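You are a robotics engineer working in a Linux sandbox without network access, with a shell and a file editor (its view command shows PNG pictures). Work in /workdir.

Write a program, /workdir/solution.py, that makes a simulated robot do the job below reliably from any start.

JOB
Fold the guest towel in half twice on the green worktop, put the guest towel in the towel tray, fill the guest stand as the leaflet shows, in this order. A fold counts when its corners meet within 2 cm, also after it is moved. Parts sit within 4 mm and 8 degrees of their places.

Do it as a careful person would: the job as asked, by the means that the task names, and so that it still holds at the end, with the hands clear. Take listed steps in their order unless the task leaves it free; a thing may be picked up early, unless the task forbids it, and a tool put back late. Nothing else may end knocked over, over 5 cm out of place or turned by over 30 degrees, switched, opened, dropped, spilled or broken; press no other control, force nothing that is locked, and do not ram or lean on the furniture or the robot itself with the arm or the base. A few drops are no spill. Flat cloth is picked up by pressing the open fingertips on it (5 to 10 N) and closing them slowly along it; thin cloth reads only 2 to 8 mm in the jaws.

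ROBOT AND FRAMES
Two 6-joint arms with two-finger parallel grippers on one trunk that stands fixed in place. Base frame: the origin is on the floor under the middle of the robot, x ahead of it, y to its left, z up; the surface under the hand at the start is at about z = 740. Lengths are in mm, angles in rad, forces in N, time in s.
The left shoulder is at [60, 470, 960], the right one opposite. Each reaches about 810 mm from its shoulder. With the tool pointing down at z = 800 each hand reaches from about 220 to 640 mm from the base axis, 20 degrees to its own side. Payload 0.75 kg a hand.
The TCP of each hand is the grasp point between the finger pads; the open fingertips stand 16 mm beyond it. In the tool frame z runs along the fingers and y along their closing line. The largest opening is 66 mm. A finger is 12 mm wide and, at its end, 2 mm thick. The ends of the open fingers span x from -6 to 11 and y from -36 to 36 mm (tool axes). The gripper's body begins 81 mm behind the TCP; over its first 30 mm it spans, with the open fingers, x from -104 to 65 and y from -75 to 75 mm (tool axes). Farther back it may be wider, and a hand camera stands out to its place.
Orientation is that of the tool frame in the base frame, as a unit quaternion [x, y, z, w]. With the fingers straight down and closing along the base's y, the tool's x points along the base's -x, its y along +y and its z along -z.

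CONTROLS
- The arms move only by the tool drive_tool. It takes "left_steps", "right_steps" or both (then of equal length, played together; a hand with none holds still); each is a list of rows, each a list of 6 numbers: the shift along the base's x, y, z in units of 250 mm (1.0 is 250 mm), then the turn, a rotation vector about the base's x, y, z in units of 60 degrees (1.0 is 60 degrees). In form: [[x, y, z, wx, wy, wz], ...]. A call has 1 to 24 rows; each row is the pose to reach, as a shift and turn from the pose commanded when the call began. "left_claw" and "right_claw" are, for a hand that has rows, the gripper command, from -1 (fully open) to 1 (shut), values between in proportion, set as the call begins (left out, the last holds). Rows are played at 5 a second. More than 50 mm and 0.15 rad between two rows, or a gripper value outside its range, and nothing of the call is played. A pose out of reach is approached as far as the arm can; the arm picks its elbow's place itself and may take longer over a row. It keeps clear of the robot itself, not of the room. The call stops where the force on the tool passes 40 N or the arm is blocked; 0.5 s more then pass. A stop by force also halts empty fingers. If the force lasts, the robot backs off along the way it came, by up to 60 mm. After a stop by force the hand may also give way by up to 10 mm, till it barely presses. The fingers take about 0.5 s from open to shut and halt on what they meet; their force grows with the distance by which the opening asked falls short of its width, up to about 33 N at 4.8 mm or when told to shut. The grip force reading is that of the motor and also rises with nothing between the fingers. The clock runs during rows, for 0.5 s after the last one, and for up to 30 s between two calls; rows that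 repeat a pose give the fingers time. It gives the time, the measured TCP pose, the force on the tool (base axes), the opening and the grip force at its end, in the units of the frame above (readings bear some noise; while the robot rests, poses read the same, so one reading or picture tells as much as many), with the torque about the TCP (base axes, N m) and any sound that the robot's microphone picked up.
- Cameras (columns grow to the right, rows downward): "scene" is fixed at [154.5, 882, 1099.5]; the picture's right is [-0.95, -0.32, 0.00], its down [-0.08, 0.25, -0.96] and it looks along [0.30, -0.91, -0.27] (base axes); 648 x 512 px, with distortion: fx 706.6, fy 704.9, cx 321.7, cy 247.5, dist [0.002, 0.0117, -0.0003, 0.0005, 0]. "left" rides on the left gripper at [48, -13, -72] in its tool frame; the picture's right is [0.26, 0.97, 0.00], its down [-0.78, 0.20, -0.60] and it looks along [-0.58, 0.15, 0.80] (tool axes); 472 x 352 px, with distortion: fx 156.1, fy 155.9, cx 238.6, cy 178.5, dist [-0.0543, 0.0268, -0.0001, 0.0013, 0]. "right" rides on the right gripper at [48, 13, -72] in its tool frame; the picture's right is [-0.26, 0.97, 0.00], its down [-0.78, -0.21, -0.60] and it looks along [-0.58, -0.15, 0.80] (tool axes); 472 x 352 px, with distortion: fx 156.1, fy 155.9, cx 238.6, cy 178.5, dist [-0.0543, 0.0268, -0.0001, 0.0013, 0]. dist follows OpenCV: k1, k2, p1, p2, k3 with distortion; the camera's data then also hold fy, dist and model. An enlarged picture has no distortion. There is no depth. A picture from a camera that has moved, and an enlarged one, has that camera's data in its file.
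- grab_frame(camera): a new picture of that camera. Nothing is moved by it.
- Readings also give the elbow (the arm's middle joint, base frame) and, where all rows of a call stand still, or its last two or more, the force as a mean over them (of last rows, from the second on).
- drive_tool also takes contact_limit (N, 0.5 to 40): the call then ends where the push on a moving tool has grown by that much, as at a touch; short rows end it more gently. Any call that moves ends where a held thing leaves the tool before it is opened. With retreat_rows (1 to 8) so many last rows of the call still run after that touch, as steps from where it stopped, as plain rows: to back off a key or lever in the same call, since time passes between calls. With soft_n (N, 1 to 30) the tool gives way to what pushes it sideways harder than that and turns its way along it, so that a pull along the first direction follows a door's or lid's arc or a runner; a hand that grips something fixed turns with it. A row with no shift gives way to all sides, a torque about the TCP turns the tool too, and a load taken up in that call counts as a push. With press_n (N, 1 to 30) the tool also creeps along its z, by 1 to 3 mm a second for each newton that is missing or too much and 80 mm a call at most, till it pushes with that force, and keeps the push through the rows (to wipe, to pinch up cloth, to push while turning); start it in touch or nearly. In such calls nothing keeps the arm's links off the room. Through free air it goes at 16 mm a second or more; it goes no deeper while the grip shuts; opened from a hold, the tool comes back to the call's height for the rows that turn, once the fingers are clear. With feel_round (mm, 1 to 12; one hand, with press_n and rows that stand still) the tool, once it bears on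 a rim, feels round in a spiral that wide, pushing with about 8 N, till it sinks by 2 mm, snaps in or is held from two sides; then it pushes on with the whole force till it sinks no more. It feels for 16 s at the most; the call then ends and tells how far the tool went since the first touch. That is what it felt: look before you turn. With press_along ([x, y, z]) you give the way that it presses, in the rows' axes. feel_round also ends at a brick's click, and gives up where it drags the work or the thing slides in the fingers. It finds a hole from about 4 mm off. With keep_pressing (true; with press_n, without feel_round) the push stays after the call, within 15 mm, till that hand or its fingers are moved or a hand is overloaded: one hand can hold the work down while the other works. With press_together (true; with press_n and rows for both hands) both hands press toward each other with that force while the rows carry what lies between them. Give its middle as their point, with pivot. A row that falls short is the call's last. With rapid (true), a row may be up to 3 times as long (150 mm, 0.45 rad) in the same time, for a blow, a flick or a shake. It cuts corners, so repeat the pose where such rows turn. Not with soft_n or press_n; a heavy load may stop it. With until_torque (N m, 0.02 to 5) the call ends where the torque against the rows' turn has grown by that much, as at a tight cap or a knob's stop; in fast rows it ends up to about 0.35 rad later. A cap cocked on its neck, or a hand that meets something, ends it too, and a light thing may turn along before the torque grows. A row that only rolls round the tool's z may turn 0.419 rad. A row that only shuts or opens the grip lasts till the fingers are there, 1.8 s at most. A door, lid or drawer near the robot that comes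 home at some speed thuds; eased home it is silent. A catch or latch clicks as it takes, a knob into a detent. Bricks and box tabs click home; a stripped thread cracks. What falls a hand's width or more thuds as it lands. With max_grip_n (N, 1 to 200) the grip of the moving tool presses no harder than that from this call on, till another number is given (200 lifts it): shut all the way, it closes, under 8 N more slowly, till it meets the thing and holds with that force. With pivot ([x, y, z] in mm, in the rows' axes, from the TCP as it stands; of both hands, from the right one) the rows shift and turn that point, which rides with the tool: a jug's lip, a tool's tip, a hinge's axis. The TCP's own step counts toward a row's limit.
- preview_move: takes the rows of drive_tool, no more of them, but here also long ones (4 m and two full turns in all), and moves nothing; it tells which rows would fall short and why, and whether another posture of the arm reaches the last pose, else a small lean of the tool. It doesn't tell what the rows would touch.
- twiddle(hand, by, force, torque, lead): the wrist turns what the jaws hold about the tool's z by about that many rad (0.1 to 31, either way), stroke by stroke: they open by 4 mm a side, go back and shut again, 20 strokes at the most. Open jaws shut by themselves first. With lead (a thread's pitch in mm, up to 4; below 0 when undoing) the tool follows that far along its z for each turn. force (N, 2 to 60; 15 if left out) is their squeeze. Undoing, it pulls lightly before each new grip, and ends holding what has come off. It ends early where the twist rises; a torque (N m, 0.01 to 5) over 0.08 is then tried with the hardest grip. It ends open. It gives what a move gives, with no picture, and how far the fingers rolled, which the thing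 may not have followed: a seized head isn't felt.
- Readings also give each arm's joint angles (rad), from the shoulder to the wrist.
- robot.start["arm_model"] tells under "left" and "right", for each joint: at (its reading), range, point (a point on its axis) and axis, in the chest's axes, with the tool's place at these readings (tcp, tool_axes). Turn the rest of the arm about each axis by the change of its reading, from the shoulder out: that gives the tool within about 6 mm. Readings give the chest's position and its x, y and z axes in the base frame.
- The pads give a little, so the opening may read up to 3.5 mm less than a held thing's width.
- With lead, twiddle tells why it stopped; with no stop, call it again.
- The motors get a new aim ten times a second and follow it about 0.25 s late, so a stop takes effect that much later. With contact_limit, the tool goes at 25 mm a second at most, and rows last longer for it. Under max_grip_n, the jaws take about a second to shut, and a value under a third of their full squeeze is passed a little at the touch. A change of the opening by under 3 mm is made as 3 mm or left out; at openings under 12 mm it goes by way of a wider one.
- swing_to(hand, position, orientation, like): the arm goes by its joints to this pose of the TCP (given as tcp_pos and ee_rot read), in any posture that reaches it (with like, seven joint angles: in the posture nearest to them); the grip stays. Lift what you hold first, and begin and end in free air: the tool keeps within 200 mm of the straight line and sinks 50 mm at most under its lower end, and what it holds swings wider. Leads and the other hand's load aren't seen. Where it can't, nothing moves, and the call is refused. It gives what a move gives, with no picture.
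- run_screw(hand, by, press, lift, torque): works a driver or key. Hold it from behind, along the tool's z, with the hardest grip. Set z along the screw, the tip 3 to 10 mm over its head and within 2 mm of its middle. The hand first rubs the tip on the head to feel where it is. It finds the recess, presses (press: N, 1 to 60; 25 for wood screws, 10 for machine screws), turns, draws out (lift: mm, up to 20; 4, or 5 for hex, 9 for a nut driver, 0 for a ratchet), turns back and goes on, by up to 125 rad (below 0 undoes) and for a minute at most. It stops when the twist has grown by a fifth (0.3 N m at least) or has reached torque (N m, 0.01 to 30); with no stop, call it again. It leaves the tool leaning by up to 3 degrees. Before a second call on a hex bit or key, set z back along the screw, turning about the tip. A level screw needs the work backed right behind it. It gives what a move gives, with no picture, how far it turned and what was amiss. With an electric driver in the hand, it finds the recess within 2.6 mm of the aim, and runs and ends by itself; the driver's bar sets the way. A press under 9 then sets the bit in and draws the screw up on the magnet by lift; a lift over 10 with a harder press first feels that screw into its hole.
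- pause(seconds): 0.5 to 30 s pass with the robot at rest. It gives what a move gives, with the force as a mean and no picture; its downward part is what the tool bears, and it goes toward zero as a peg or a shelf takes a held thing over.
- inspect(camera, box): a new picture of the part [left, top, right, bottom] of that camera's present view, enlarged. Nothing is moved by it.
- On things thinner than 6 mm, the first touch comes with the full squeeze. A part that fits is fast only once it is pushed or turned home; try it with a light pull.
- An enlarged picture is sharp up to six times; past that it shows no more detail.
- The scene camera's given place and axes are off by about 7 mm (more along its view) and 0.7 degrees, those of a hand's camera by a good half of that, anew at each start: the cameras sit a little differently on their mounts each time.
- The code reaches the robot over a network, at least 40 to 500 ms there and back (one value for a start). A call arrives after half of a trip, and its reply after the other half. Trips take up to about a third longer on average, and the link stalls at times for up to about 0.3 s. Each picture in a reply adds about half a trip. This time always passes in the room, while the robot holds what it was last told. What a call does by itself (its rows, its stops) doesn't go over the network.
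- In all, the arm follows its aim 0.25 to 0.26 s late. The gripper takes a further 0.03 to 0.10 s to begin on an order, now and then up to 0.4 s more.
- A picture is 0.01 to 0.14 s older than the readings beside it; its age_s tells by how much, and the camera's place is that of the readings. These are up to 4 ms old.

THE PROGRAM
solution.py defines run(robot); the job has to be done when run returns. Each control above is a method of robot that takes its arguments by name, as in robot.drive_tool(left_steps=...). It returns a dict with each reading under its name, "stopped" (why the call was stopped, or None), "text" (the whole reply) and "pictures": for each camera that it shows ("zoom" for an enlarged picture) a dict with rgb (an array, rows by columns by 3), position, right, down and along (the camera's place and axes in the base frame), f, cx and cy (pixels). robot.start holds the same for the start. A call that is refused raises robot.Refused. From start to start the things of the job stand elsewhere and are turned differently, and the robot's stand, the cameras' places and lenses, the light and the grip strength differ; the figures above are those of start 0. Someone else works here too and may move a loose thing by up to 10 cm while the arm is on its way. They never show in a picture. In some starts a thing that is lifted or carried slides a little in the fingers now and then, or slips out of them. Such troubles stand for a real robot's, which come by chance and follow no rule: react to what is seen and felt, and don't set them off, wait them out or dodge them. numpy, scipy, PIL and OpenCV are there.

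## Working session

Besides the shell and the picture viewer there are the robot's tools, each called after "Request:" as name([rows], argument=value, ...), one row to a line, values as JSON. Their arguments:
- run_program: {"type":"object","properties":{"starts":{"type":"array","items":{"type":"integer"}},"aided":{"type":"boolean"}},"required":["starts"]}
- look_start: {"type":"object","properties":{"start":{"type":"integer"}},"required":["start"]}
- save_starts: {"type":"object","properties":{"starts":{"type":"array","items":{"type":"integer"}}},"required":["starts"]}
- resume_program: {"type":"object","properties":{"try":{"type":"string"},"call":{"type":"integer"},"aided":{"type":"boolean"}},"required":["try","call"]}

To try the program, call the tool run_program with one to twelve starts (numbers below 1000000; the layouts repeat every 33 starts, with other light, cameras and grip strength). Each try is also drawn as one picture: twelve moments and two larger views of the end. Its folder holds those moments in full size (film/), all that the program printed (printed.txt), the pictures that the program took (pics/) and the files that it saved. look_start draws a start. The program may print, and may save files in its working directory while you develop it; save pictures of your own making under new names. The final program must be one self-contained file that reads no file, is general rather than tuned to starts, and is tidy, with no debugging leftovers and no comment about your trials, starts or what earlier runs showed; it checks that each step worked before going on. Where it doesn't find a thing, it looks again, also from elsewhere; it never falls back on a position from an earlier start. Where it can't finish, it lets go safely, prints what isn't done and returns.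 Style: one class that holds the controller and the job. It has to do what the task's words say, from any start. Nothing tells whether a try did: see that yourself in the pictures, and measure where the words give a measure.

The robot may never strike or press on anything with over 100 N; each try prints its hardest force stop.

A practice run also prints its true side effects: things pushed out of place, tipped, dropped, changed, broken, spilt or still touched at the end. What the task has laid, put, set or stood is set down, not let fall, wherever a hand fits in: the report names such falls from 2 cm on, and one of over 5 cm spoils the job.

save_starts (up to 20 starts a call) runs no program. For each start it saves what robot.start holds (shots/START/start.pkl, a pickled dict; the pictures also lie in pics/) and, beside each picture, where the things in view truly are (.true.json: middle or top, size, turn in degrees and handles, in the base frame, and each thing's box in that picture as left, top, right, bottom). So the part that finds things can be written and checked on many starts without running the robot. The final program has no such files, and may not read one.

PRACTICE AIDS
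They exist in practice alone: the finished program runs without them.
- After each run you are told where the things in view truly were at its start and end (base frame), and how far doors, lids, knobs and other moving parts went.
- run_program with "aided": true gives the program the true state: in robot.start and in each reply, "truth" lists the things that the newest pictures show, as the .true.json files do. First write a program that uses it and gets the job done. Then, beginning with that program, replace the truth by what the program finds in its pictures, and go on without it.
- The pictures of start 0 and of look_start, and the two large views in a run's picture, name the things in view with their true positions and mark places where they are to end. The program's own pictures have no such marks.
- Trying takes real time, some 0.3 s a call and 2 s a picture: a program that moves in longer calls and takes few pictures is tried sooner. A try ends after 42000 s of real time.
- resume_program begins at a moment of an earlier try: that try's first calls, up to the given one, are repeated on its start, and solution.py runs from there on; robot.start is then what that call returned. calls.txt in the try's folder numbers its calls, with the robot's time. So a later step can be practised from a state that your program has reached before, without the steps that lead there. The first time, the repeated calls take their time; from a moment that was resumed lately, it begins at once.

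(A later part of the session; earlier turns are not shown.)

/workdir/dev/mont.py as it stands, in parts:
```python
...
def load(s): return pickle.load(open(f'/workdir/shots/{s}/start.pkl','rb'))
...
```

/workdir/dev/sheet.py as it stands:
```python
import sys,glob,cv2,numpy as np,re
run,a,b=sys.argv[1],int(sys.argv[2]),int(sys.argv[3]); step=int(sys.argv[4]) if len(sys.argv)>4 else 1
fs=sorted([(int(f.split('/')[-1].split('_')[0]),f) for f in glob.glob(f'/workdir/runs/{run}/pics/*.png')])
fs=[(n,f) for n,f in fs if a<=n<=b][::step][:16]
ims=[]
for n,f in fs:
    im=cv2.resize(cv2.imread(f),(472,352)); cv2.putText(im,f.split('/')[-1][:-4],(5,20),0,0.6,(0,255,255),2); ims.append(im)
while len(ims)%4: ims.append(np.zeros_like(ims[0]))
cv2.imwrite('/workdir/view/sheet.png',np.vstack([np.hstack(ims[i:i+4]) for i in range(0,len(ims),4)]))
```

View /workdir/runs/087_start395/film.png

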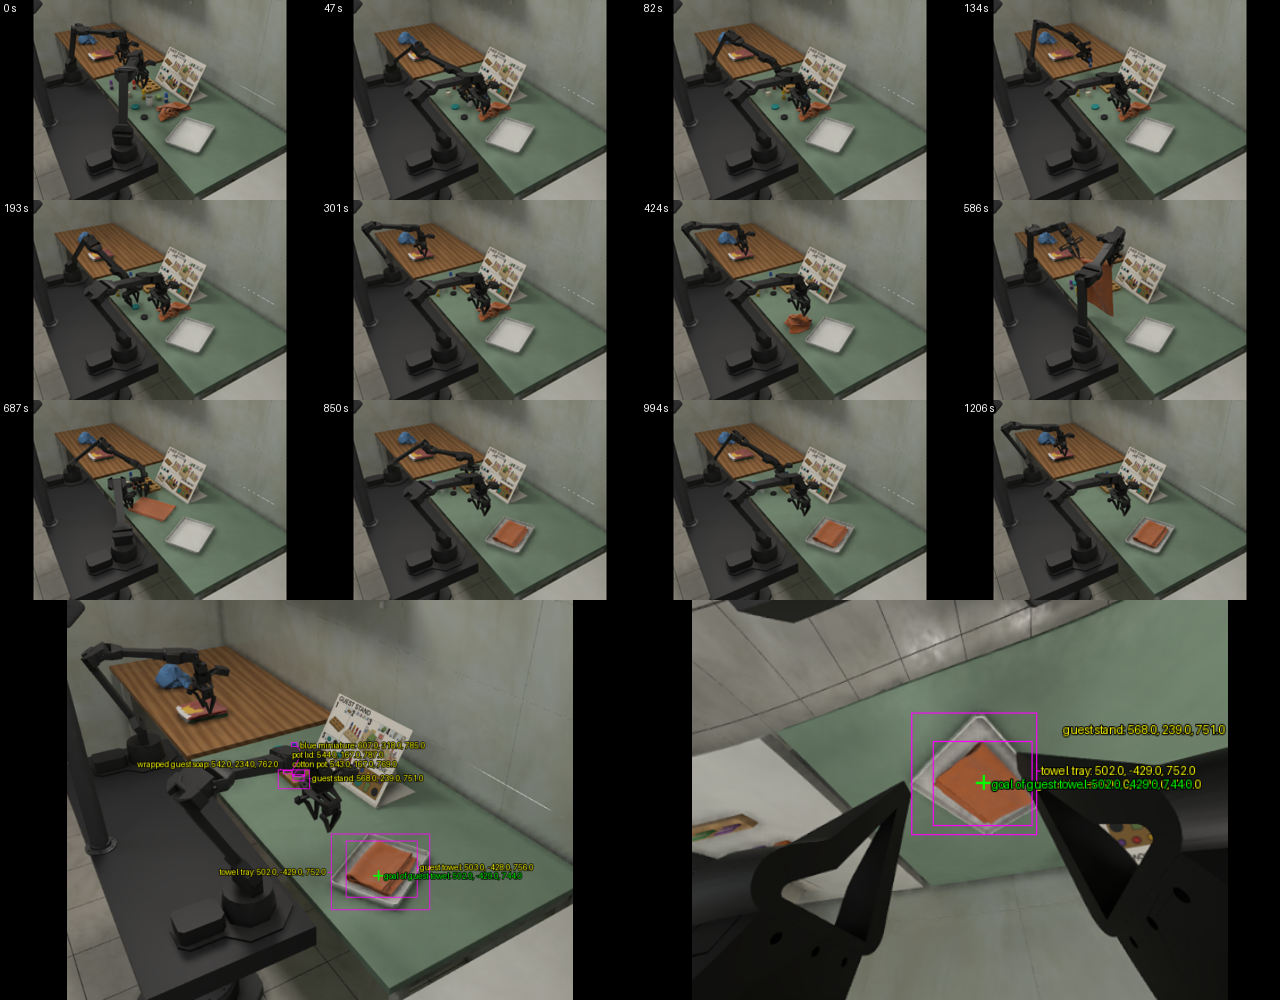

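```bash
cd /workdir; ls runs/087_start395/pics/*.png | sed 's/.*\///' | tr '\n' ' '; echo; grep -n "" runs/087_start395/calls.txt | sed -n '1,3p' | cut -c1-300; wc -l runs/087_start395/calls.txt; ls dev; ls *.txt *.log 2>/dev/null
```

```text
000_left.png 000_right.png 000_scene.png 001_zoom.png 002_zoom.png 004_zoom.png 005_zoom.png 008_scene.png 009_left.png 010_right.png 013_left.png 014_right.png 017_left.png 018_right.png 021_left.png 022_right.png 026_left.png 029_left.png 039_left.png 042_left.png 051_left.png 053_left.png 056_left.png 066_left.png 068_left.png 077_left.png 080_left.png 082_left.png 093_left.png 095_left.png 102_left.png 105_left.png 107_left.png 114_left.png 117_left.png 124_left.png 126_left.png 128_left.png 136_left.png 138_left.png 145_left.png 147_left.png 149_left.png 157_left.png 159_left.png 166_left.png 168_left.png 170_left.png 180_left.png 183_left.png 190_left.png 194_right.png 206_left.png 209_left.png 211_left.png 213_left.png 222_right.png 226_right.png 231_right.png 235_right.png 240_right.png 248_scene.png 249_left.png 250_right.png 252_left.png 253_right.png 255_left.png 256_right.png 258_left.png 259_right.png 263_right.png 265_right.png 267_right.png 279_left.png 282_left.png 285_left.png 288_left.png 290_left.png 292_left.png 300_right.png 302_right.png 304_right.png 306_right.png 316_right.png 334_left.png 335_right.png 338_left.png 339_right.png 352_left.png 353_right.png 355_left.png 356_right.png 359_left.png 360_right.png 364_right.png 366_left.png 367_right.png 370_left.png 371_right.png 386_right.png 388_right.png 392_right.png 394_left.png 396_right.png 399_right.png 411_right.png 419_right.png 422_left.png 424_left.png 430_left.png 432_left.png 436_left.png 445_left.png 447_left.png 449_left.png 455_left.png 457_left.png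 459_left.png 469_left.png 472_left.png 474_left.png 480_left.png 482_left.png 486_left.png 495_left.png 498_left.png 500_left.png 508_left.png 511_left.png 513_left.png 521_left.png 523_left.png 525_left.png 533_left.png 535_left.png 537_left.png 544_left.png 546_left.png 548_left.png 555_left.png 557_left.png 559_left.png 568_left.png 570_left.png 572_left.png 579_left.png 581_left.png 583_left.png 590_left.png 593_left.png 602_left.png 604_left.png 606_left.png 613_left.png 615_left.png 618_left.png 625_left.png 627_left.png 633_left.png 635_left.png 637_left.png 646_left.png 648_left.png 651_left.png 658_left.png 660_left.png 669_left.png 671_left.png 
1:1 0.7 s inspect
2:2 1.6 s inspect
3:3 3.7 s drive_tool
612 runs/087_start395/calls.txt
60_long.py.txt
__pycache__
_e.py
b.sh
bm.py
bn.py
bt.py
bt2.py
bt3.py
bt4.py
build.sh
c1.py
c2.py
cur.py
d1.py
dp.py
e.py
e1.py
e2.py
e3.py
ed.py
edges.pkl
ev.py
f1.py
f2.py
f3.py
f4.py
fin68.py
fin78.py
fin82.py
fin87.py
final.sh
fr.pkl
fs.py
g1.py
g2.py
g3.py
h.py
hang.pkl
hc.py
held.pkl
hf.py
hh.py
hh2.py
hs.py
hv.py
ih.py
ih2.py
ih3.py
ih4.py
ih5.py
j1.py
je.py
jf.py
jl.py
job.py
jt.py
k2.py
k3.py
kin.py
l1.py
l2.py
lay.py
lay2.py
lib0.py
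ln.py
lr.py
lr2.py
lt0.py
lt1.py
lt2.py
m.py
mc.py
mont.py
mv.py
new.py
o.sh
o1.py
o2.py
o3.py
o4.py
old24.py
ov.py
p1.py
p2.py
pnp.py
pr.py
pr1.py
pr2.py
pr3.py
pr4.py
pr5.py
pr6.py
ps.py
q.py
r1.py
r2.py
r3.py
r4.py
rl.py
rp.py
s1.py
s2.py
s2b.py
sc.py
sheet.py
sl.py
snap.py
snaps
so.sh
sol26.py
sol28.py
sol37.py
sol52.py
sol55.py
sol60.py
sol67.py
sol69.py
sol70.py
sol72.py
sol75.py
sol76.py
src_v1
sv.py
sv.sh
sw.py
sx.py
sx.sh
sy.sh
t.sh
t1.py
t10.py
t11.py
t12.py
t13.py
t2.py
t3.py
t4.py
t5.py
t6.py
t7.py
t8.py
t9.py
tc.py
tl.py
tm.py
tt.sh
u.py
un.py
v1.py
v2.py
v3.py
v4.py
v5.py
var.txt
w1.py
w2.py
w3.py
w4.py
x1.py
x2.py
x3.py
xb.sh
```

```bash
cd /workdir; python3 dev/sheet.py 087_start395 355 420; sed -n '325,385p' runs/087_start395/calls.txt | tr '\n' ';'
```

```text
325 680.7 s drive_tool;326 682.3 s drive_tool;327 684.7 s drive_tool;328 687.2 s drive_tool;329 689.2 s drive_tool;330 691.7 s drive_tool;331 698.2 s drive_tool;332 700.0 s drive_tool;333 703.2 s drive_tool;334 705.6 s drive_tool;335 707.8 s drive_tool;336 708.4 s grab_frame;337 711.1 s drive_tool;338 711.8 s grab_frame;339 714.0 s drive_tool;340 715.5 s drive_tool;341 717.5 s drive_tool;342 718.0 s grab_frame;343 723.1 s drive_tool;344 723.6 s grab_frame;345 725.0 s grab_frame;346 729.3 s drive_tool;347 731.9 s drive_tool;348 732.4 s grab_frame;349 735.4 s drive_tool;350 736.8 s drive_tool;351 738.8 s drive_tool;352 741.3 s drive_tool;353 743.3 s drive_tool;354 745.3 s drive_tool;355 747.7 s drive_tool;356 749.9 s drive_tool;357 751.7 s drive_tool;358 755.6 s drive_tool;359 760.3 s drive_tool;360 760.8 s grab_frame;361 766.5 s drive_tool;362 768.4 s drive_tool;363 770.0 s drive_tool;364 772.0 s drive_tool;365 777.0 s drive_tool;366 778.6 s drive_tool;367 779.1 s grab_frame;368 782.0 s drive_tool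;369 784.9 s drive_tool;370 785.5 s grab_frame;371 787.6 s drive_tool;372 788.1 s grab_frame;373 790.9 s drive_tool;374 792.6 s drive_tool;375 794.1 s drive_tool;376 796.3 s drive_tool;377 799.3 s drive_tool;378 799.8 s grab_frame;379 802.9 s drive_tool;380 803.4 s grab_frame;381 805.7 s drive_tool;382 807.2 s drive_tool;383 807.6 s grab_frame;384 809.5 s drive_tool;385 810.9 s drive_tool;
```

View /workdir/view/sheet.png

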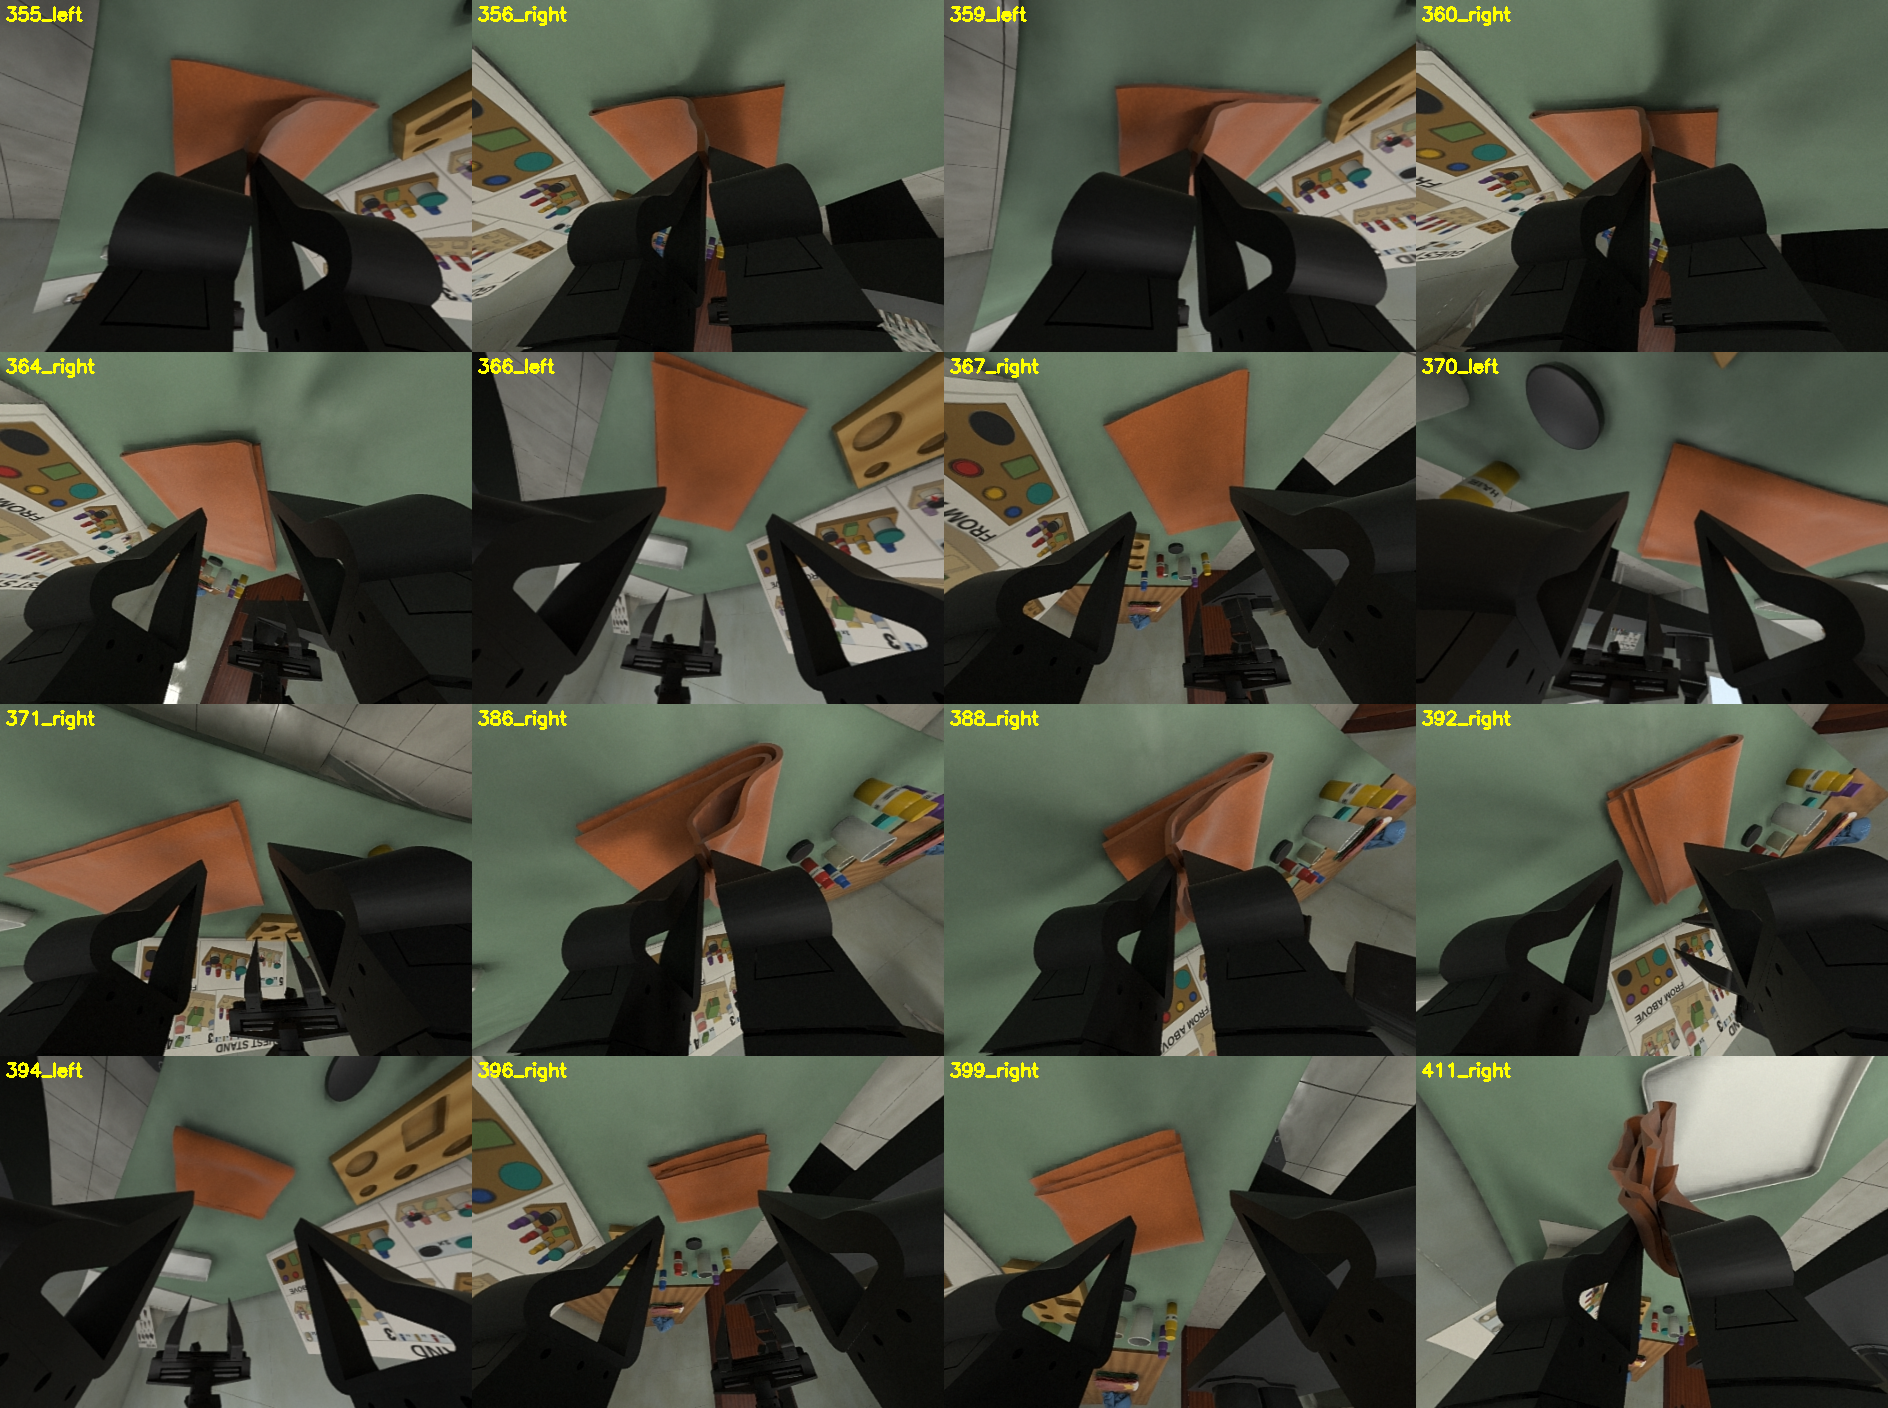

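```bash
cd /workdir; cat src/00_head.py; sed -n 1,200p src/20_vision.py
```

```text
"""Folds the guest towel twice, lays it in the tray and fills the guest stand."""
import re
from types import SimpleNamespace as Bag

import cv2
import numpy as np
from scipy import ndimage
from scipy.spatial.transform import Rotation

Trouble = RuntimeError         # a step that didn't work and may be tried again

HANDS = ("left", "right")
SIDES = {"left": 1, "right": -1}
OTHER = {"left": "right", "right": "left"}
UP = np.array([0.0, 0.0, 1.0])
TABLE = 740.0                  # height of the worktop
CLOTH = TABLE + 4.0            # height of the towel lying flat

# The towel, and how it is handled
LONG, SHORT = 400.0, 280.0
HALVED, QUARTERED = (201.0, 301.0), (204.0, 145.0)  # its outline from above, folded once and twice
TRAY_INSIDE = (101.0, 131.0)   # half the tray's inner size
TOWEL_TRIES = 10
INSET = 22.0                   # from a corner to where the fingers take a hem
OFF_CENTRE = 24.0              # from the folded towel's middle line toward its corners, where it is carried
HANGERS = {hand: np.array([385.0, 80.0 * side, 1385.0]) for hand, side in SIDES.items()}  # where it is let hang
BENCH_GRIPS = [  # grips that the folds need: hand, place from the towel's middle, whether crosswise, roll and tilt
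    ("left", (-95, 112), False, 0.1, 0.38), ("right", (-80, -118), False, 0.1, 0.38), ("left", (90, 115), True, 0.2, 0.38),
    ("right", (-75, 135), True, 0.2, 0.3), ("right", (-60, 142), True, 0.3, 0.2),
]

# The arm
JOINTS = [0, 1, 3, 4, 5, 6]    # the readings that belong to real joints
HAND_LENGTH = 200.0            # wrist to TCP
ARM_LENGTH = 606.0             # shoulder to wrist, stretched
ARM_REACH = 582.0              # the part of that which is used
TIP = 16.0                     # fingertips beyond the TCP
OPEN = 66.0
JOINT_PLAY = np.array([2.0, 19.0, 6.0, 2.2, 1.5, 1.5]) / 1000
TILTS = np.arange(0, 0.8, 0.11)  # leans with which a part may be held
STEEP = np.array([0.62, 0.7])  # leans with which a fallen part is taken, to be stood up
LEANING = (1.12, 2.0)          # angles by which a part has fallen that leans on something with its top or foot
ASIDE = (0, 1.2, 1.6, 1.9, 2.3, 2.7, 3.0, 3.3, 3.6, 3.9)  # how far from the aim a part is tried, one time after the other
PART_GRIP, FULL_GRIP = 22, 200
BEAM_FRONT, BEAM_TOP = 176.0, 872.0  # the robot's low crossbeam, with a margin

# How far the readings may be from the truth. For an arm: joint offsets, sag of shoulder, elbow and wrist,
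# shift and turn of the hand, shift of the base. For the scene camera: shift and turn.
ARM_DOUBT = np.r_[.012, .02, .03, .03, .05, .04, .015, .015, .03, 2.5, 1.5, 1.5, .007, .007, .007, 2, 2, 2]
SCENE_DOUBT = np.r_[6, 6, 6, .009, .009, .009]
CAMERA_SLOTS = {"left": np.arange(18), "right": np.arange(18, 36), "scene": np.arange(36, 42)}

# Colours, as stretches of (log red/green, log blue/green) measured from the worktop's green
COLOURS = {
    "green": ((-.04, -.04), (.01, .01)), "pale": ((.14, .17), (.18, -.01)), "lime": ((-.02, -.24), (-.1, -.5)),
    "teal": ((-.35, .14), (-1.1, .14)), "blue": ((-.05, .45), (-.55, .78)), "purple": ((.32, .45), (.6, .85)),
    "red": ((.75, .04), (1.4, -.08)), "orange": ((.56, -.1), (.85, -.6)), "wood": ((.36, -.28), (.55, -.85)),
    "yellow": ((.28, -.6), (.42, -1.8)),
}
LABEL = {name: i for i, name in enumerate([*COLOURS, "dark", "hidden"])}

# The view from above: its corner, its cells and their size
MAP_CORNER, MAP_SHAPE, CELL = np.array([90.0, -900.0]), (400, 840), 2.0
MAP_POINTS = np.indices(MAP_SHAPE).transpose(1, 2, 0) * CELL + MAP_CORNER

# Where the left and the right hand look from: place, yaw and tilt
SURVEY = [
    (((410, 370, 980), 0.3, 0.45), ((370, -90, 990), 0.7, 0.35)),
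    (((340, 90, 980), -0.7, 0.35), ((440, -400, 980), -0.2, 0.5)),
    (((320, 220, 970), -0.1, 0.0), ((320, -170, 970), 0.2, 0.0)),
]
FURTHER_LOOKS = [
    (((300, 520, 950), 0.3, 0.0), ((500, -130, 930), 0.9, 0.45)),
    (((500, 150, 930), -0.6, 0.4), ((300, -500, 960), -0.3, 0.0)),
    (((480, 430, 930), -0.5, 0.3), ((290, -30, 930), 0.4, 0.1)),
]


def unit(v):
    v = np.asarray(v, float)
    return v / (np.linalg.norm(v, axis=-1, keepdims=True) + 1e-12)


def length(v):
    return np.linalg.norm(v, axis=-1)


def turn(rotvec):
    return cv2.Rodrigues(np.asarray(rotvec, float))[0]


def rotvec(matrix):
    return Rotation.from_matrix(matrix).as_rotvec()


def heading(angle):
    return np.array([np.cos(angle), np.sin(angle), 0.0])


def bearing(v):
    return np.arctan2(v[1], v[0])


def wrap(angle, period=2 * np.pi):
    return (angle + period / 2) % period - period / 2


def at(xy, z):
    return np.array([xy[0], xy[1], z], float)


def tool_axes(yaw, tilt=0.0, toward=None):
    """Fingers down, camera facing `yaw`, then leaned by `tilt` toward a heading."""
    toward = yaw if toward is None else toward
    return turn(heading(toward - np.pi / 2) * tilt) @ turn(UP * yaw) @ np.diag([-1.0, 1.0, -1.0])


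def ring(z, radius, half=(0, 0), middle=(0, 0)):
    """A level circle, or with `half` a rectangle with rounded corners."""
    angles = (np.arange(32) + 0.5) * np.pi / 16
    spokes = np.c_[np.cos(angles), np.sin(angles)]
    return np.c_[middle + spokes * radius + np.sign(spokes) * half, np.full(32, float(z))]


def solid(low, high, radius, half=(0, 0), top_radius=None, rounding=0.0):
    """Points whose hull is an upright cylinder, cone or box, its lower and upper edges rounded."""
    steps = np.unique(np.array([(0.08, 0.62), (0.62, 0.08)]) * rounding, axis=0)
    return np.vstack([ring(low + rise, radius - inset, half) for rise, inset in steps]
                     + [ring(high - drop, (top_radius or radius) - inset, half) for drop, inset in steps[::-1]])


def project(view, points):
    seen = (points - view.pos) @ view.rot.T
    return seen[..., :2] / np.maximum(seen[..., 2:], 5.0) * view.focal + view.centre


def on_level(view, pixels, z):
    """Where the rays through these pixels meet the height z."""
    flat = (np.asarray(pixels, float) - view.centre) / view.focal
    rays = np.concatenate([flat, np.ones_like(flat[..., :1])], -1) @ view.rot
    return view.pos + rays * (z - view.pos[2]) / np.minimum(rays[..., 2:], -1e-3)


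def to_cells(points):
    return (np.asarray(points)[..., :2] - MAP_CORNER) / CELL


def from_cells(cells):
    return np.asarray(cells) * CELL + MAP_CORNER


def sample(image, pixels, smooth=False, outside=0):
    pixels = np.asarray(pixels, np.float32)
    return cv2.remap(image, pixels, None, cv2.INTER_LINEAR if smooth else cv2.INTER_NEAREST,
                     borderMode=cv2.BORDER_CONSTANT, borderValue=outside)


def paint(shape, outlines):
    """A mask of the convex hulls of these sets of (column, row) points."""
    mask = np.zeros(shape, np.uint8)
    for points in outlines:
        hull = cv2.convexHull(np.round(np.clip(points, -4000, 4000) * 8).astype(np.int32))
        cv2.fillConvexPoly(mask, hull, 1, shift=3)
    return mask > 0


def grow(mask, cells):
    return cv2.distanceTransform((~mask).astype(np.uint8), cv2.DIST_L2, 5) <= cells


def largest(mask):
    patches, _ = ndimage.label(mask)
    return mask & (patches == np.argmax(np.r_[0, np.bincount(patches.ravel())[1:]]))


def box_points(xs, ys, zs):
    return np.stack(np.meshgrid(xs, ys, zs), -1).reshape(-1, 3)


FINGER_POINTS = 84


def hand_shape(opening):
    """Points on the fingers, the rail, the camera and the block opposite it, in the tool frame."""
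    across, outside, depth = box_points((-1, 0, 1), (0, 1), np.arange(0, 80, 13.0)).T
    finger = np.c_[across * (6 + 0.36 * depth), opening / 2 + outside * (2.5 + 0.37 * depth), TIP - depth]
    return np.vstack([finger, finger * [1, -1, 1], box_points((-32, 0, 32), np.linspace(-76, 76, 9), -81),
                      box_points((-32, 32), (-76, 76), -111), box_points((42, 65), (-28, 0, 28), (-60, -85)),
                      box_points((-65, -90, -115), (-27, 0, 27), -92)])


def miniature(colour, x, *blends):
    return dict(colours=[colour], trim=["pale", "dark"], blends=list(blends), glossy=True,
                pieces=[solid(0, 58, 13, rounding=2.6), solid(55, 75, 10.1, rounding=1.4)],
                seat=("stand", x, 39.3, POCKET_FLOOR), pinch=(45, 14))


# The stand's pockets, in its own frame (x to the right, y to the back), and the things on the worktop. The parts
# are listed in the leaflet's order, each with its seat (on what, and where), its pinch (how high on the part
# and how far up the fingers) and its lead (how far to aim beyond a seat of which only the near rim shows).
POCKET_FLOOR, STAND_TOP = 8.0, 22.0
POCKETS = [ring(20.4, 13.8, middle=(x, 39.3)) for x in (-78, -26, 26, 78)] + [
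    ring(20.4, 25.1, middle=(-68, -27)), ring(20.4, 22.1, middle=(72, -27)), ring(20.4, 3, (14.4, 24.4), (4.3, -27))]
THINGS = {
    "stand": dict(colours=["wood"], pieces=[solid(0.4, STAND_TOP, 0.5, (103.1, 62.1))], pockets=POCKETS, turns=True,
                  load=["blue", "yellow", "red", "purple", "lime", "pale", "teal", "dark"]),
    "tray": dict(colours=["pale"], pieces=[solid(2.6, 25, 12, (90, 120), 15)], turns=True, load=["orange"]),
    "blue miniature": miniature("blue", -78, "teal"),
    "yellow miniature": miniature("yellow", -26, "wood"),
    "red miniature": miniature("red", 26, "orange"),
    "purple miniature": miniature("purple", 78, "red", "orange"),
    "soap": dict(colours=["lime"], pieces=[solid(0, 28, 4.6, (11.4, 21.4), rounding=4.6)], turns=True,
                 on_side=[solid(0, 32, 4.6, (9.4, 21.4), rounding=4.6)], seat=("stand", 4.3, -27, POCKET_FLOOR), pinch=(20, 6)),
    "tumbler": dict(colours=["pale", "dark"], pieces=[solid(0, 71.6, 23.1, top_radius=25.3)],
                    seat=("stand", -68, -27, POCKET_FLOOR), pinch=(56, 12), lead=0.6),
    "cotton pot": dict(colours=["pale"], trim=["dark"], pieces=[solid(0.2, 41.7, 20.9, top_radius=21.3)],
                       seat=("stand", 72, -27, POCKET_FLOOR), pinch=(31, 9), lead=0.5),
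    "tumbler cover": dict(colours=["teal"], pieces=[solid(0.3, 13.7, 28.1, top_radius=28.3)],
                          seat=("tumbler", 0, 0, 62.0), pinch=(9, 4.5), lead=1.3, lid=True),
    "pot lid": dict(colours=["dark"], trim=["pale"], pieces=[solid(0, 13.7, 23.8)],
                    seat=("cotton pot", 0, 0, 32.0), pinch=(9, 4.5), lead=1.7, lid=True),
}
PARTS = [name for name, form in THINGS.items() if "seat" in form]



    # ------------------------------------------------------------------ pictures

    def picture(self, camera, box=None):
        if box is None:
            return self.develop(camera, self.call("grab_frame", camera=camera)["pictures"][camera])
        return self.develop(camera, self.call("inspect", camera=camera, box=[int(v) for v in box])["pictures"]["zoom"])

    def develop(self, camera, picture):
        """A picture without distortion, its colours named, with what places its camera."""
        focal = np.array([picture["f"], picture.get("fy", picture["f"])])
        view = Bag(camera=camera, focal=focal, centre=np.array([picture["cx"], picture["cy"]]), jitter=np.zeros(6),
                   told_pos=np.array(picture["position"], float), seen=set(),
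                   told_rot=turn(rotvec(np.array([picture[axis] for axis in ("right", "down", "along")]))))
        rgb = picture["rgb"].astype(np.float32)
        if "dist" in picture:
            matrix = np.array([[focal[0], 0, view.centre[0]], [0, focal[1], view.centre[1]], [0, 0, 1]])
            rgb = cv2.undistort(rgb, matrix, np.array(picture["dist"], float))
        light = np.log(cv2.GaussianBlur(rgb, (0, 0), 0.8) + 3)
        tone = np.dstack([light[..., 0] - light[..., 1], light[..., 2] - light[..., 1], light.mean(2)])
        green = self.worktop_green(view, tone)
        view.tone = tone - green
        view.labels = self.name_colours(view.tone)
        red, mid, blue = np.exp(light - np.r_[green[0], 0, green[1]] - green[2]).astype(np.float32).transpose(2, 0, 1)
        view.mix = np.dstack([red - mid, blue - mid, (red + mid + blue) / 3])
        view.lever = np.zeros((6, len(self.estimate)))
        if camera in HANDS:
            view.joints = self.joints(camera)
            view.pivot, view.tool, jac = self.chain(camera, view.joints)
            view.told_pos += view.tool @ self.arms[camera].mount
            view.lever[:, CAMERA_SLOTS[camera]] = self.error_model(view.tool, jac)
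        else:
            view.pivot = view.told_pos
            view.lever[:, CAMERA_SLOTS[camera]] = np.eye(6)
        return self.aim(view)

    def aim(self, view, estimate=None):
        error = view.lever @ (self.estimate if estimate is None else estimate) + view.jitter
        spin = turn(error[3:])
        view.rot, view.pos = view.told_rot @ spin.T, view.pivot + error[:3] + spin @ (view.told_pos - view.pivot)
        return view

    def worktop_green(self, view, tone):
        """The worktop's tone in this picture. At first it is the commonest one in front of the robot."""
        if view.camera not in self.green:
            told = Bag(pos=view.told_pos, rot=view.told_rot, focal=view.focal, centre=view.centre)
            grid = np.stack(np.meshgrid(np.arange(300, 620, 12.0), np.arange(-400, 400, 12.0), TABLE), -1)[:, :, 0]
            tones = sample(tone, project(told, grid)).reshape(-1, 3)
            tones = tones[tones[:, 2] > 3.9]
            self.green[view.camera] = tones[(length(tones[:, None, :2] - tones[:, :2]) < 0.04).sum(1).argmax()]
        tones, green = tone[::3, ::3].reshape(-1, 3), self.green[view.camera]
        for reach in (0.7, 0.5, 0.5):
            alike = (np.abs(tones - green) < (0.05, 0.05, reach)).all(1)
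            if alike.mean() > 0.04:
                green = np.median(tones[alike], 0)
        return green

    @staticmethod
    def name_colours(tone):
        hue = tone[..., :2]
        gaps = []
        for first, last in np.array(list(COLOURS.values()), np.float32):
            along = np.clip((hue - first) @ (last - first) / ((last - first) ** 2).sum(), 0, 1)
            gaps.append(((hue - first - along[..., None] * (last - first)) ** 2).sum(-1))
        labels = np.argmin(gaps, 0).astype(np.uint8)
        limit = np.select([labels == LABEL["pale"], labels == LABEL["green"]], [-0.42, -0.95], -1.5)
        dark = tone[..., 2] < limit
        labels[dark] = LABEL["dark"]
        patches, _ = ndimage.label(cv2.morphologyEx(dark.astype(np.uint8), cv2.MORPH_OPEN, np.ones((4, 4))))
        rim = np.unique(np.r_[patches[1], patches[-2], patches[:, 1], patches[:, -2]])
        labels[grow(np.isin(patches, rim[rim > 0]), 1.5)] = LABEL["hidden"]
        return labels

    @staticmethod
    def from_above(view, z=TABLE):
        """The picture's colour labels on the map, as if all lay at height z."""
        ground = np.c_[view.rot[:, :2] * CELL, view.rot @ (at(MAP_CORNER, z) - view.pos)]
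        seen = np.indices(MAP_SHAPE).transpose(1, 2, 0) @ ground[:, :2].T + ground[:, 2]
        pixels = seen[..., :2] / np.maximum(seen[..., 2:], 1e-3) * view.focal + view.centre
        return sample(view.labels, np.clip(pixels, -9, 9000), outside=LABEL["hidden"])

    def find_mount(self, hand, sightings):
        """Where the hand's camera really sits, from the fingertips' corners at several openings."""
        rays, offsets = [], []
        for view, opening in sightings:
            rot, pos = view.told_rot @ view.tool, (view.told_pos - view.pivot) @ view.tool
            told = Bag(rot=rot, pos=pos, focal=view.focal, centre=view.centre)
            rows, columns = np.nonzero(grow(view.labels == LABEL["hidden"], 3) & (view.tone[..., 2] < -0.75))
            pixels = np.c_[columns, rows]
            for side in (-1, 1):
                corner = np.array([6.0, side * (opening / 2 + 0.3), TIP])
                outward = np.array([-0.6 * side, -0.8])
                near = pixels[length(pixels - project(told, corner)) < 0.11 * view.focal[0]]
                if len(near):
                    pixel = near[np.argmax(near @ outward)] + 0.5 * outward
                    ray = unit(np.r_[(pixel - view.centre) / view.focal, 1.0] @ rot)
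                    rays.append(np.eye(3) - np.outer(ray, ray))
                    offsets.append(rays[-1] @ (corner - pos))
        shift, trust = np.zeros(3), np.ones(len(rays))
        for scale in (4, 2, 1, 0.7, 0.7):
            shift = np.linalg.solve(np.tensordot(trust, rays, 1) + 0.003 * np.eye(3), trust @ offsets)
            trust = 1 / (1 + (length(rays @ shift - offsets) / scale) ** 2) ** 2
        self.arms[hand].mount += shift
        for view, _ in sightings:
            view.told_pos += view.tool @ shift
        return trust.sum() > 0.55 * 2 * len(sightings)

    # ------------------------------------------------------------------ finding things

    @staticmethod
    def set_shape(thing, fall):
        """Takes the thing to stand upright, or to have fallen by this angle toward its own y."""
        form = THINGS[thing.name]
        thing.fall, thing.lying, thing.turns = fall, fall > 0, fall > 0 or "turns" in form
        thing.pieces, thing.pinch = form["on_side" if thing.rolled and not thing.lid else "pieces"], form.get("pinch")
        if thing.lying:
            waist = thing.pieces[0][:, 2].mean() if thing.lid else thing.pinch[0]
            pieces = [(piece - UP * waist) @ turn([fall, 0, 0]) for piece in thing.pieces]
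            height = -np.vstack(pieces)[:, 2].min()
            thing.pieces, thing.pinch = [piece + UP * height for piece in pieces], (height + 1, 6)
        thing.size = np.abs(np.vstack(thing.pieces)).max(0) + 0.4

    def place_of(self, thing, estimate=None):
        x, y, yaw = (self.estimate if estimate is None else estimate)[thing.slots]
        return np.array([x, y, thing.base]), turn(UP * yaw)

    def assume(self, thing, place, doubt):
        self.estimate[thing.slots] = *place.pos[:2], place.yaw
        self.spread[thing.slots], self.spread[:, thing.slots] = 0, 0
        self.spread[thing.slots, thing.slots] = np.square([doubt, doubt, doubt / 40])
        thing.base, thing.known = place.pos[2], True

    @staticmethod
    def lose(thing):
        """Notes that a thing has to be looked for, and that a part may have fallen over or onto the stand."""
        thing.known, thing.rolled, thing.base, thing.upset = False, False, TABLE, thing.name in PARTS

    def reseat(self):
        """Takes the parts in the stand to be where the stand has them."""
        for thing in self.things.values():
            if thing.seated:
                self.assume(thing, self.seat_of(thing), 1.5)

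    def shows(self, view, thing):
        """Whether the picture has the thing's colours where it is thought to be, as far as no loose part hides it."""
        def outlines(shown):
            pos, rot = self.place_of(shown)
            return [project(view, pos + piece @ rot.T) for piece in shown.pieces]

        def depth(shown):
            return (self.place_of(shown)[0] + UP * shown.size[2] - view.pos) @ view.rot[2]

        cover = [outline for other in map(self.things.get, PARTS) if other.known and not other.seated
                 and 20 < depth(other) < depth(thing) for outline in outlines(other)]
        labels = view.labels[paint(view.labels.shape, outlines(thing)) & ~paint(view.labels.shape, cover)]
        own, alike = (np.isin(labels, [LABEL[name] for name in names]).sum()
                      for names in (thing.colours, thing.colours + thing.trim + thing.blends + thing.load))
        return min(own / 0.2, alike / 0.65) >= (labels != LABEL["hidden"]).sum() - 20

    def match(self, view, above, thing, guess, yaws):
        """Slides the thing's outline over the map near a guess. Returns its best score and place."""
        def worth(*values):
            table = np.full(len(LABEL), values[0], np.float32)
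            for names, value in zip((thing.trim + thing.blends + thing.load, thing.colours, ["green"], ["hidden"]), values[1:]):
                table[[LABEL[name] for name in names]] = value
            return table

        best, within, without = (-1.0, None), worth(-0.3, 0.5, 1, -1, 0), worth(0, -0.1, -1, 1, 0)
        if thing.upset and length(guess[:2] - self.place_of(self.things["stand"])[0][:2]) < 150:
            without[LABEL["wood"]] = 1
        for yaw in yaws:
            shadows = [to_cells(on_level(view, project(view, at(guess, thing.base) + piece @ turn(UP * yaw).T), TABLE))
                       for piece in thing.pieces]
            low = np.vstack(shadows).min(0).astype(int) - 6
            size = np.vstack(shadows).max(0).astype(int) + 7 - low
            if size.max() > 260:
                break
            inside = paint(size, [(shadow - low)[:, ::-1] for shadow in shadows])
            around = grow(inside, 5) & ~grow(inside, 1)
            slack = 8 + size.max() // 5
            window = sample(above, (np.indices(size + 2 * slack).T + low - slack)[..., ::-1], outside=LABEL["hidden"]).T
            scores = sum(cv2.matchTemplate(table[window], (mask * share / mask.sum()).astype(np.float32), cv2.TM_CCORR)
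                         for table, mask, share in ((within, inside, 0.65), (without, around, 0.35)))
            cell = np.array(np.unravel_index(scores.argmax(), scores.shape))
            if scores.max() > best[0]:
                shrink = 1 - (thing.base + thing.size[2] / 2 - TABLE) / (view.pos[2] - TABLE)
                best = (scores.max(), np.r_[guess[:2] + (cell - slack) * CELL * shrink, yaw])
        return best

    def spot(self, view, above, thing):
        """The best match of a thing among the patches of its colour."""
        mask = np.isin(above, [LABEL[name] for name in thing.colours]).astype(np.uint8)
        mask = cv2.morphologyEx(mask, cv2.MORPH_OPEN, np.ones((3, 3)))
        _, _, stats, middles = cv2.connectedComponentsWithStats(mask)
        points = np.vstack(thing.pieces)
        width, depth, height = np.ptp(points, axis=0)
        best = (-1.0, None)
        for area, middle in zip(stats[1:, 4] * CELL ** 2, from_cells(middles[1:, ::-1])):
            rise = (thing.base + height / 2 - TABLE) / (view.pos[2] - TABLE)
            slope = length(middle - view.pos[:2]) / (view.pos[2] - TABLE)
```

```bash
cd /workdir; ls runs | awk -F_ '{a[$1]=a[$1]" "substr($2,6)} END{for(k in a) print k":"a[k]}' | sort | tail -32; ls shots | tr '\n' ' '; cat dev/var.txt | head -30; du -sh runs
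```

```text
054: 2
055: 35 36 37 45 46 47
056: 2
057: 46
058: 46
059: 46
060: 48 56 58 63 64 78
061: 63
062: 63
063: 63
064: 63
065: 63
066: 34 41 50 61
067: 52 54 57 59 62 65
068: 120 132
069: 100 105 109 117 118 121 127 131
070: 141 148 150 151 154 160
071: 148
072: 165 167 168 169 170 172 173 174 176 177 183 187
073: 167
074: 167
075: 198 199 200 207 208 209 216 217 219 220 226 230
076: 204 211 212 213 214 215 218 221 222 223 228 250
077: 218
078: 330 331 332 333 334 335 336 337 338 339 340 341
079: 342 343 344 345 346 347 348 349 350 351 352 353
081: 347
082: 354 355 356 357 358 359 360 361 362 363 381 382
084: 357
085: 357
086: 357
087: 384 385 386 387 388 389 390 391 392 393 394 395
0 1 10 11 12 13 14 15 16 17 18 19 2 20 21 22 23 24 25 26 27 28 29 3 30 31 32 347 357 361 381 4 5 6 7 8 9 p=1,y=-26 p=0,y=-2616G	runs
```

```bash
cd /workdir; cat > dev/lp.py <<'E'
import glob,json,numpy as np,pickle,cv2
out={}
for d in sorted(glob.glob('/workdir/runs/0[78]*_start*')):
    run=d.split('/')[-1]
    if run[:3] not in('075','076','078','079','082','087'): continue
    fs=sorted((int(f.split('/')[-1].split('_')[0]),f) for f in glob.glob(d+'/pics/*.png'))
    z=[json.load(open(f[:-3]+'json'))['position'][2] for n,f in fs]
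    c=[]
    for i in range(3,len(fs)-2):
        h=['right' in f.split('/')[-1] for n,f in fs[i-2:i+3]]
        if h==[False,True,True,True,True] and fs[i+1][0]-fs[i][0]>=10 and z[i+1]>1020 and 900<z[i]<960 and z[i-1]>980:
            j=i+1
            while fs[j+1][0]-fs[j][0]<5: j+=1
            c.append((fs[i-1][1],fs[i][1],fs[j+1][1]))
    if c: out[run]=c[-1]
    print(run,[[f.split('/')[-1][:3] for f in x] for x in c])
pickle.dump(out,open('/workdir/dev/lp.pkl','wb'))
E
python3 dev/lp.py
```

```text
075_start198 [['264', '267', '289']]
075_start199 [['323', '327', '347']]
075_start200 [['259', '262', '284']]
075_start207 [['261', '264', '285']]
075_start208 [['318', '321', '342']]
075_start209 [['307', '311', '332']]
075_start216 [['490', '493', '513']]
075_start217 []
075_start219 [['337', '341', '361']]
075_start220 [['267', '270', '291']]
075_start226 [['285', '288', '310']]
075_start230 [['332', '335', '356']]
076_start204 [['257', '260', '281']]
076_start211 [['245', '248', '269']]
076_start212 [['252', '255', '275']]
076_start213 [['232', '236', '258']]
076_start214 [['269', '273', '293']]
076_start215 [['273', '277', '297']]
076_start218 [['304', '307', '329']]
076_start221 [['260', '264', '284']]
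076_start222 [['287', '291', '312']]
076_start223 [['232', '235', '257']]
076_start228 [['252', '255', '276']]
076_start250 [['269', '272', '294']]
078_start330 [['275', '279', '301']]
078_start331 [['311', '314', '335']]
078_start332 [['268', '271', '293']]
078_start333 [['279', '282', '306']]
078_start334 [['580', '583', '605']]
078_start335 [['274', '278', '298']]
078_start336 [['265', '269', '287']]
078_start337 [['392', '395', '415']]
078_start338 [['293', '296', '319']]
078_start339 []
078_start340 [['339', '342', '363']]
078_start341 [['295', '299', '320']]
079_start342 [['274', '277', '297']]
079_start343 [['230', '233', '256']]
079_start344 [['251', '255', '274']]
079_start345 [['500', '504', '525']]
079_start346 [['272', '276', '298']]
079_start347 [['262', '265', '286']]
079_start348 [['573', '576', '597']]
079_start349 [['280', '283', '305']]
079_start350 [['319', '323', '345']]
079_start351 [['281', '284', '305']]
079_start352 [['260', '263', '284']]
079_start353 [['253', '257', '278']]
082_start354 [['427', '430', '450']]
082_start355 [['242', '246', '269']]
082_start356 [['513', '516', '536']]
082_start357 [['292', '296', '316']]
082_start358 [['463', '466', '488']]
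082_start359 [['795', '798', '820']]
082_start360 [['254', '257', '278']]
082_start361 [['262', '265', '286']]
082_start362 [['535', '538', '558']]
082_start363 [['354', '358', '380']]
082_start381 [['396', '399', '420']]
082_start382 [['274', '277', '300']]
087_start384 [['277', '281', '301']]
087_start385 [['316', '319', '342']]
087_start386 [['492', '495', '514']]
087_start387 [['293', '297', '317']]
087_start388 [['233', '237', '257']]
087_start389 [['772', '775', '795']]
087_start390 [['270', '273', '294']]
087_start391 [['275', '279', '301']]
087_start392 [['279', '282', '303']]
087_start393 [['514', '517', '537']]
087_start394 [['252', '256', '276']]
087_start395 [['396', '399', '419']]
```

```bash
cd /workdir; cat > dev/lq.py <<'E'
import sys,json,numpy as np,pickle,cv2
from scipy import ndimage
P=pickle.load(open('/workdir/dev/lp.pkl','rb'))
def crop(f,W=460,H=330):
    im=cv2.imread(f); b,g,r=im.astype(float).transpose(2,0,1)
    m=ndimage.binary_opening((r>1.5*g)&(r>2*b)&(r>70),np.ones((5,5))); l,n=ndimage.label(m); m=l==np.argmax(np.r_[0,np.bincount(l.ravel())[1:]])
    y,x=np.nonzero(m); cx,cy=(x.min()+x.max())/2,(y.min()+y.max())/2; s=2.4
    return cv2.warpAffine(im,np.array([[s,0,W/2-s*cx],[0,s,H/2-s*cy]]),(W,H),flags=cv2.INTER_CUBIC)
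pre,k=sys.argv[1],int(sys.argv[2]); ims=[]
for run,fs in P.items():
    if run.startswith(pre):
        im=crop(fs[k]); cv2.putText(im,run,(5,20),0,0.6,(0,255,255),2); ims.append(im)
while len(ims)%4: ims.append(np.zeros_like(ims[0]))
cv2.imwrite(f'/workdir/view/lq{k}.png',np.vstack([np.hstack(ims[i:i+4]) for i in range(0,len(ims),4)]))
E
python3 dev/lq.py 087 1; python3 dev/lq.py 087 2
```

```text
(no output)
```

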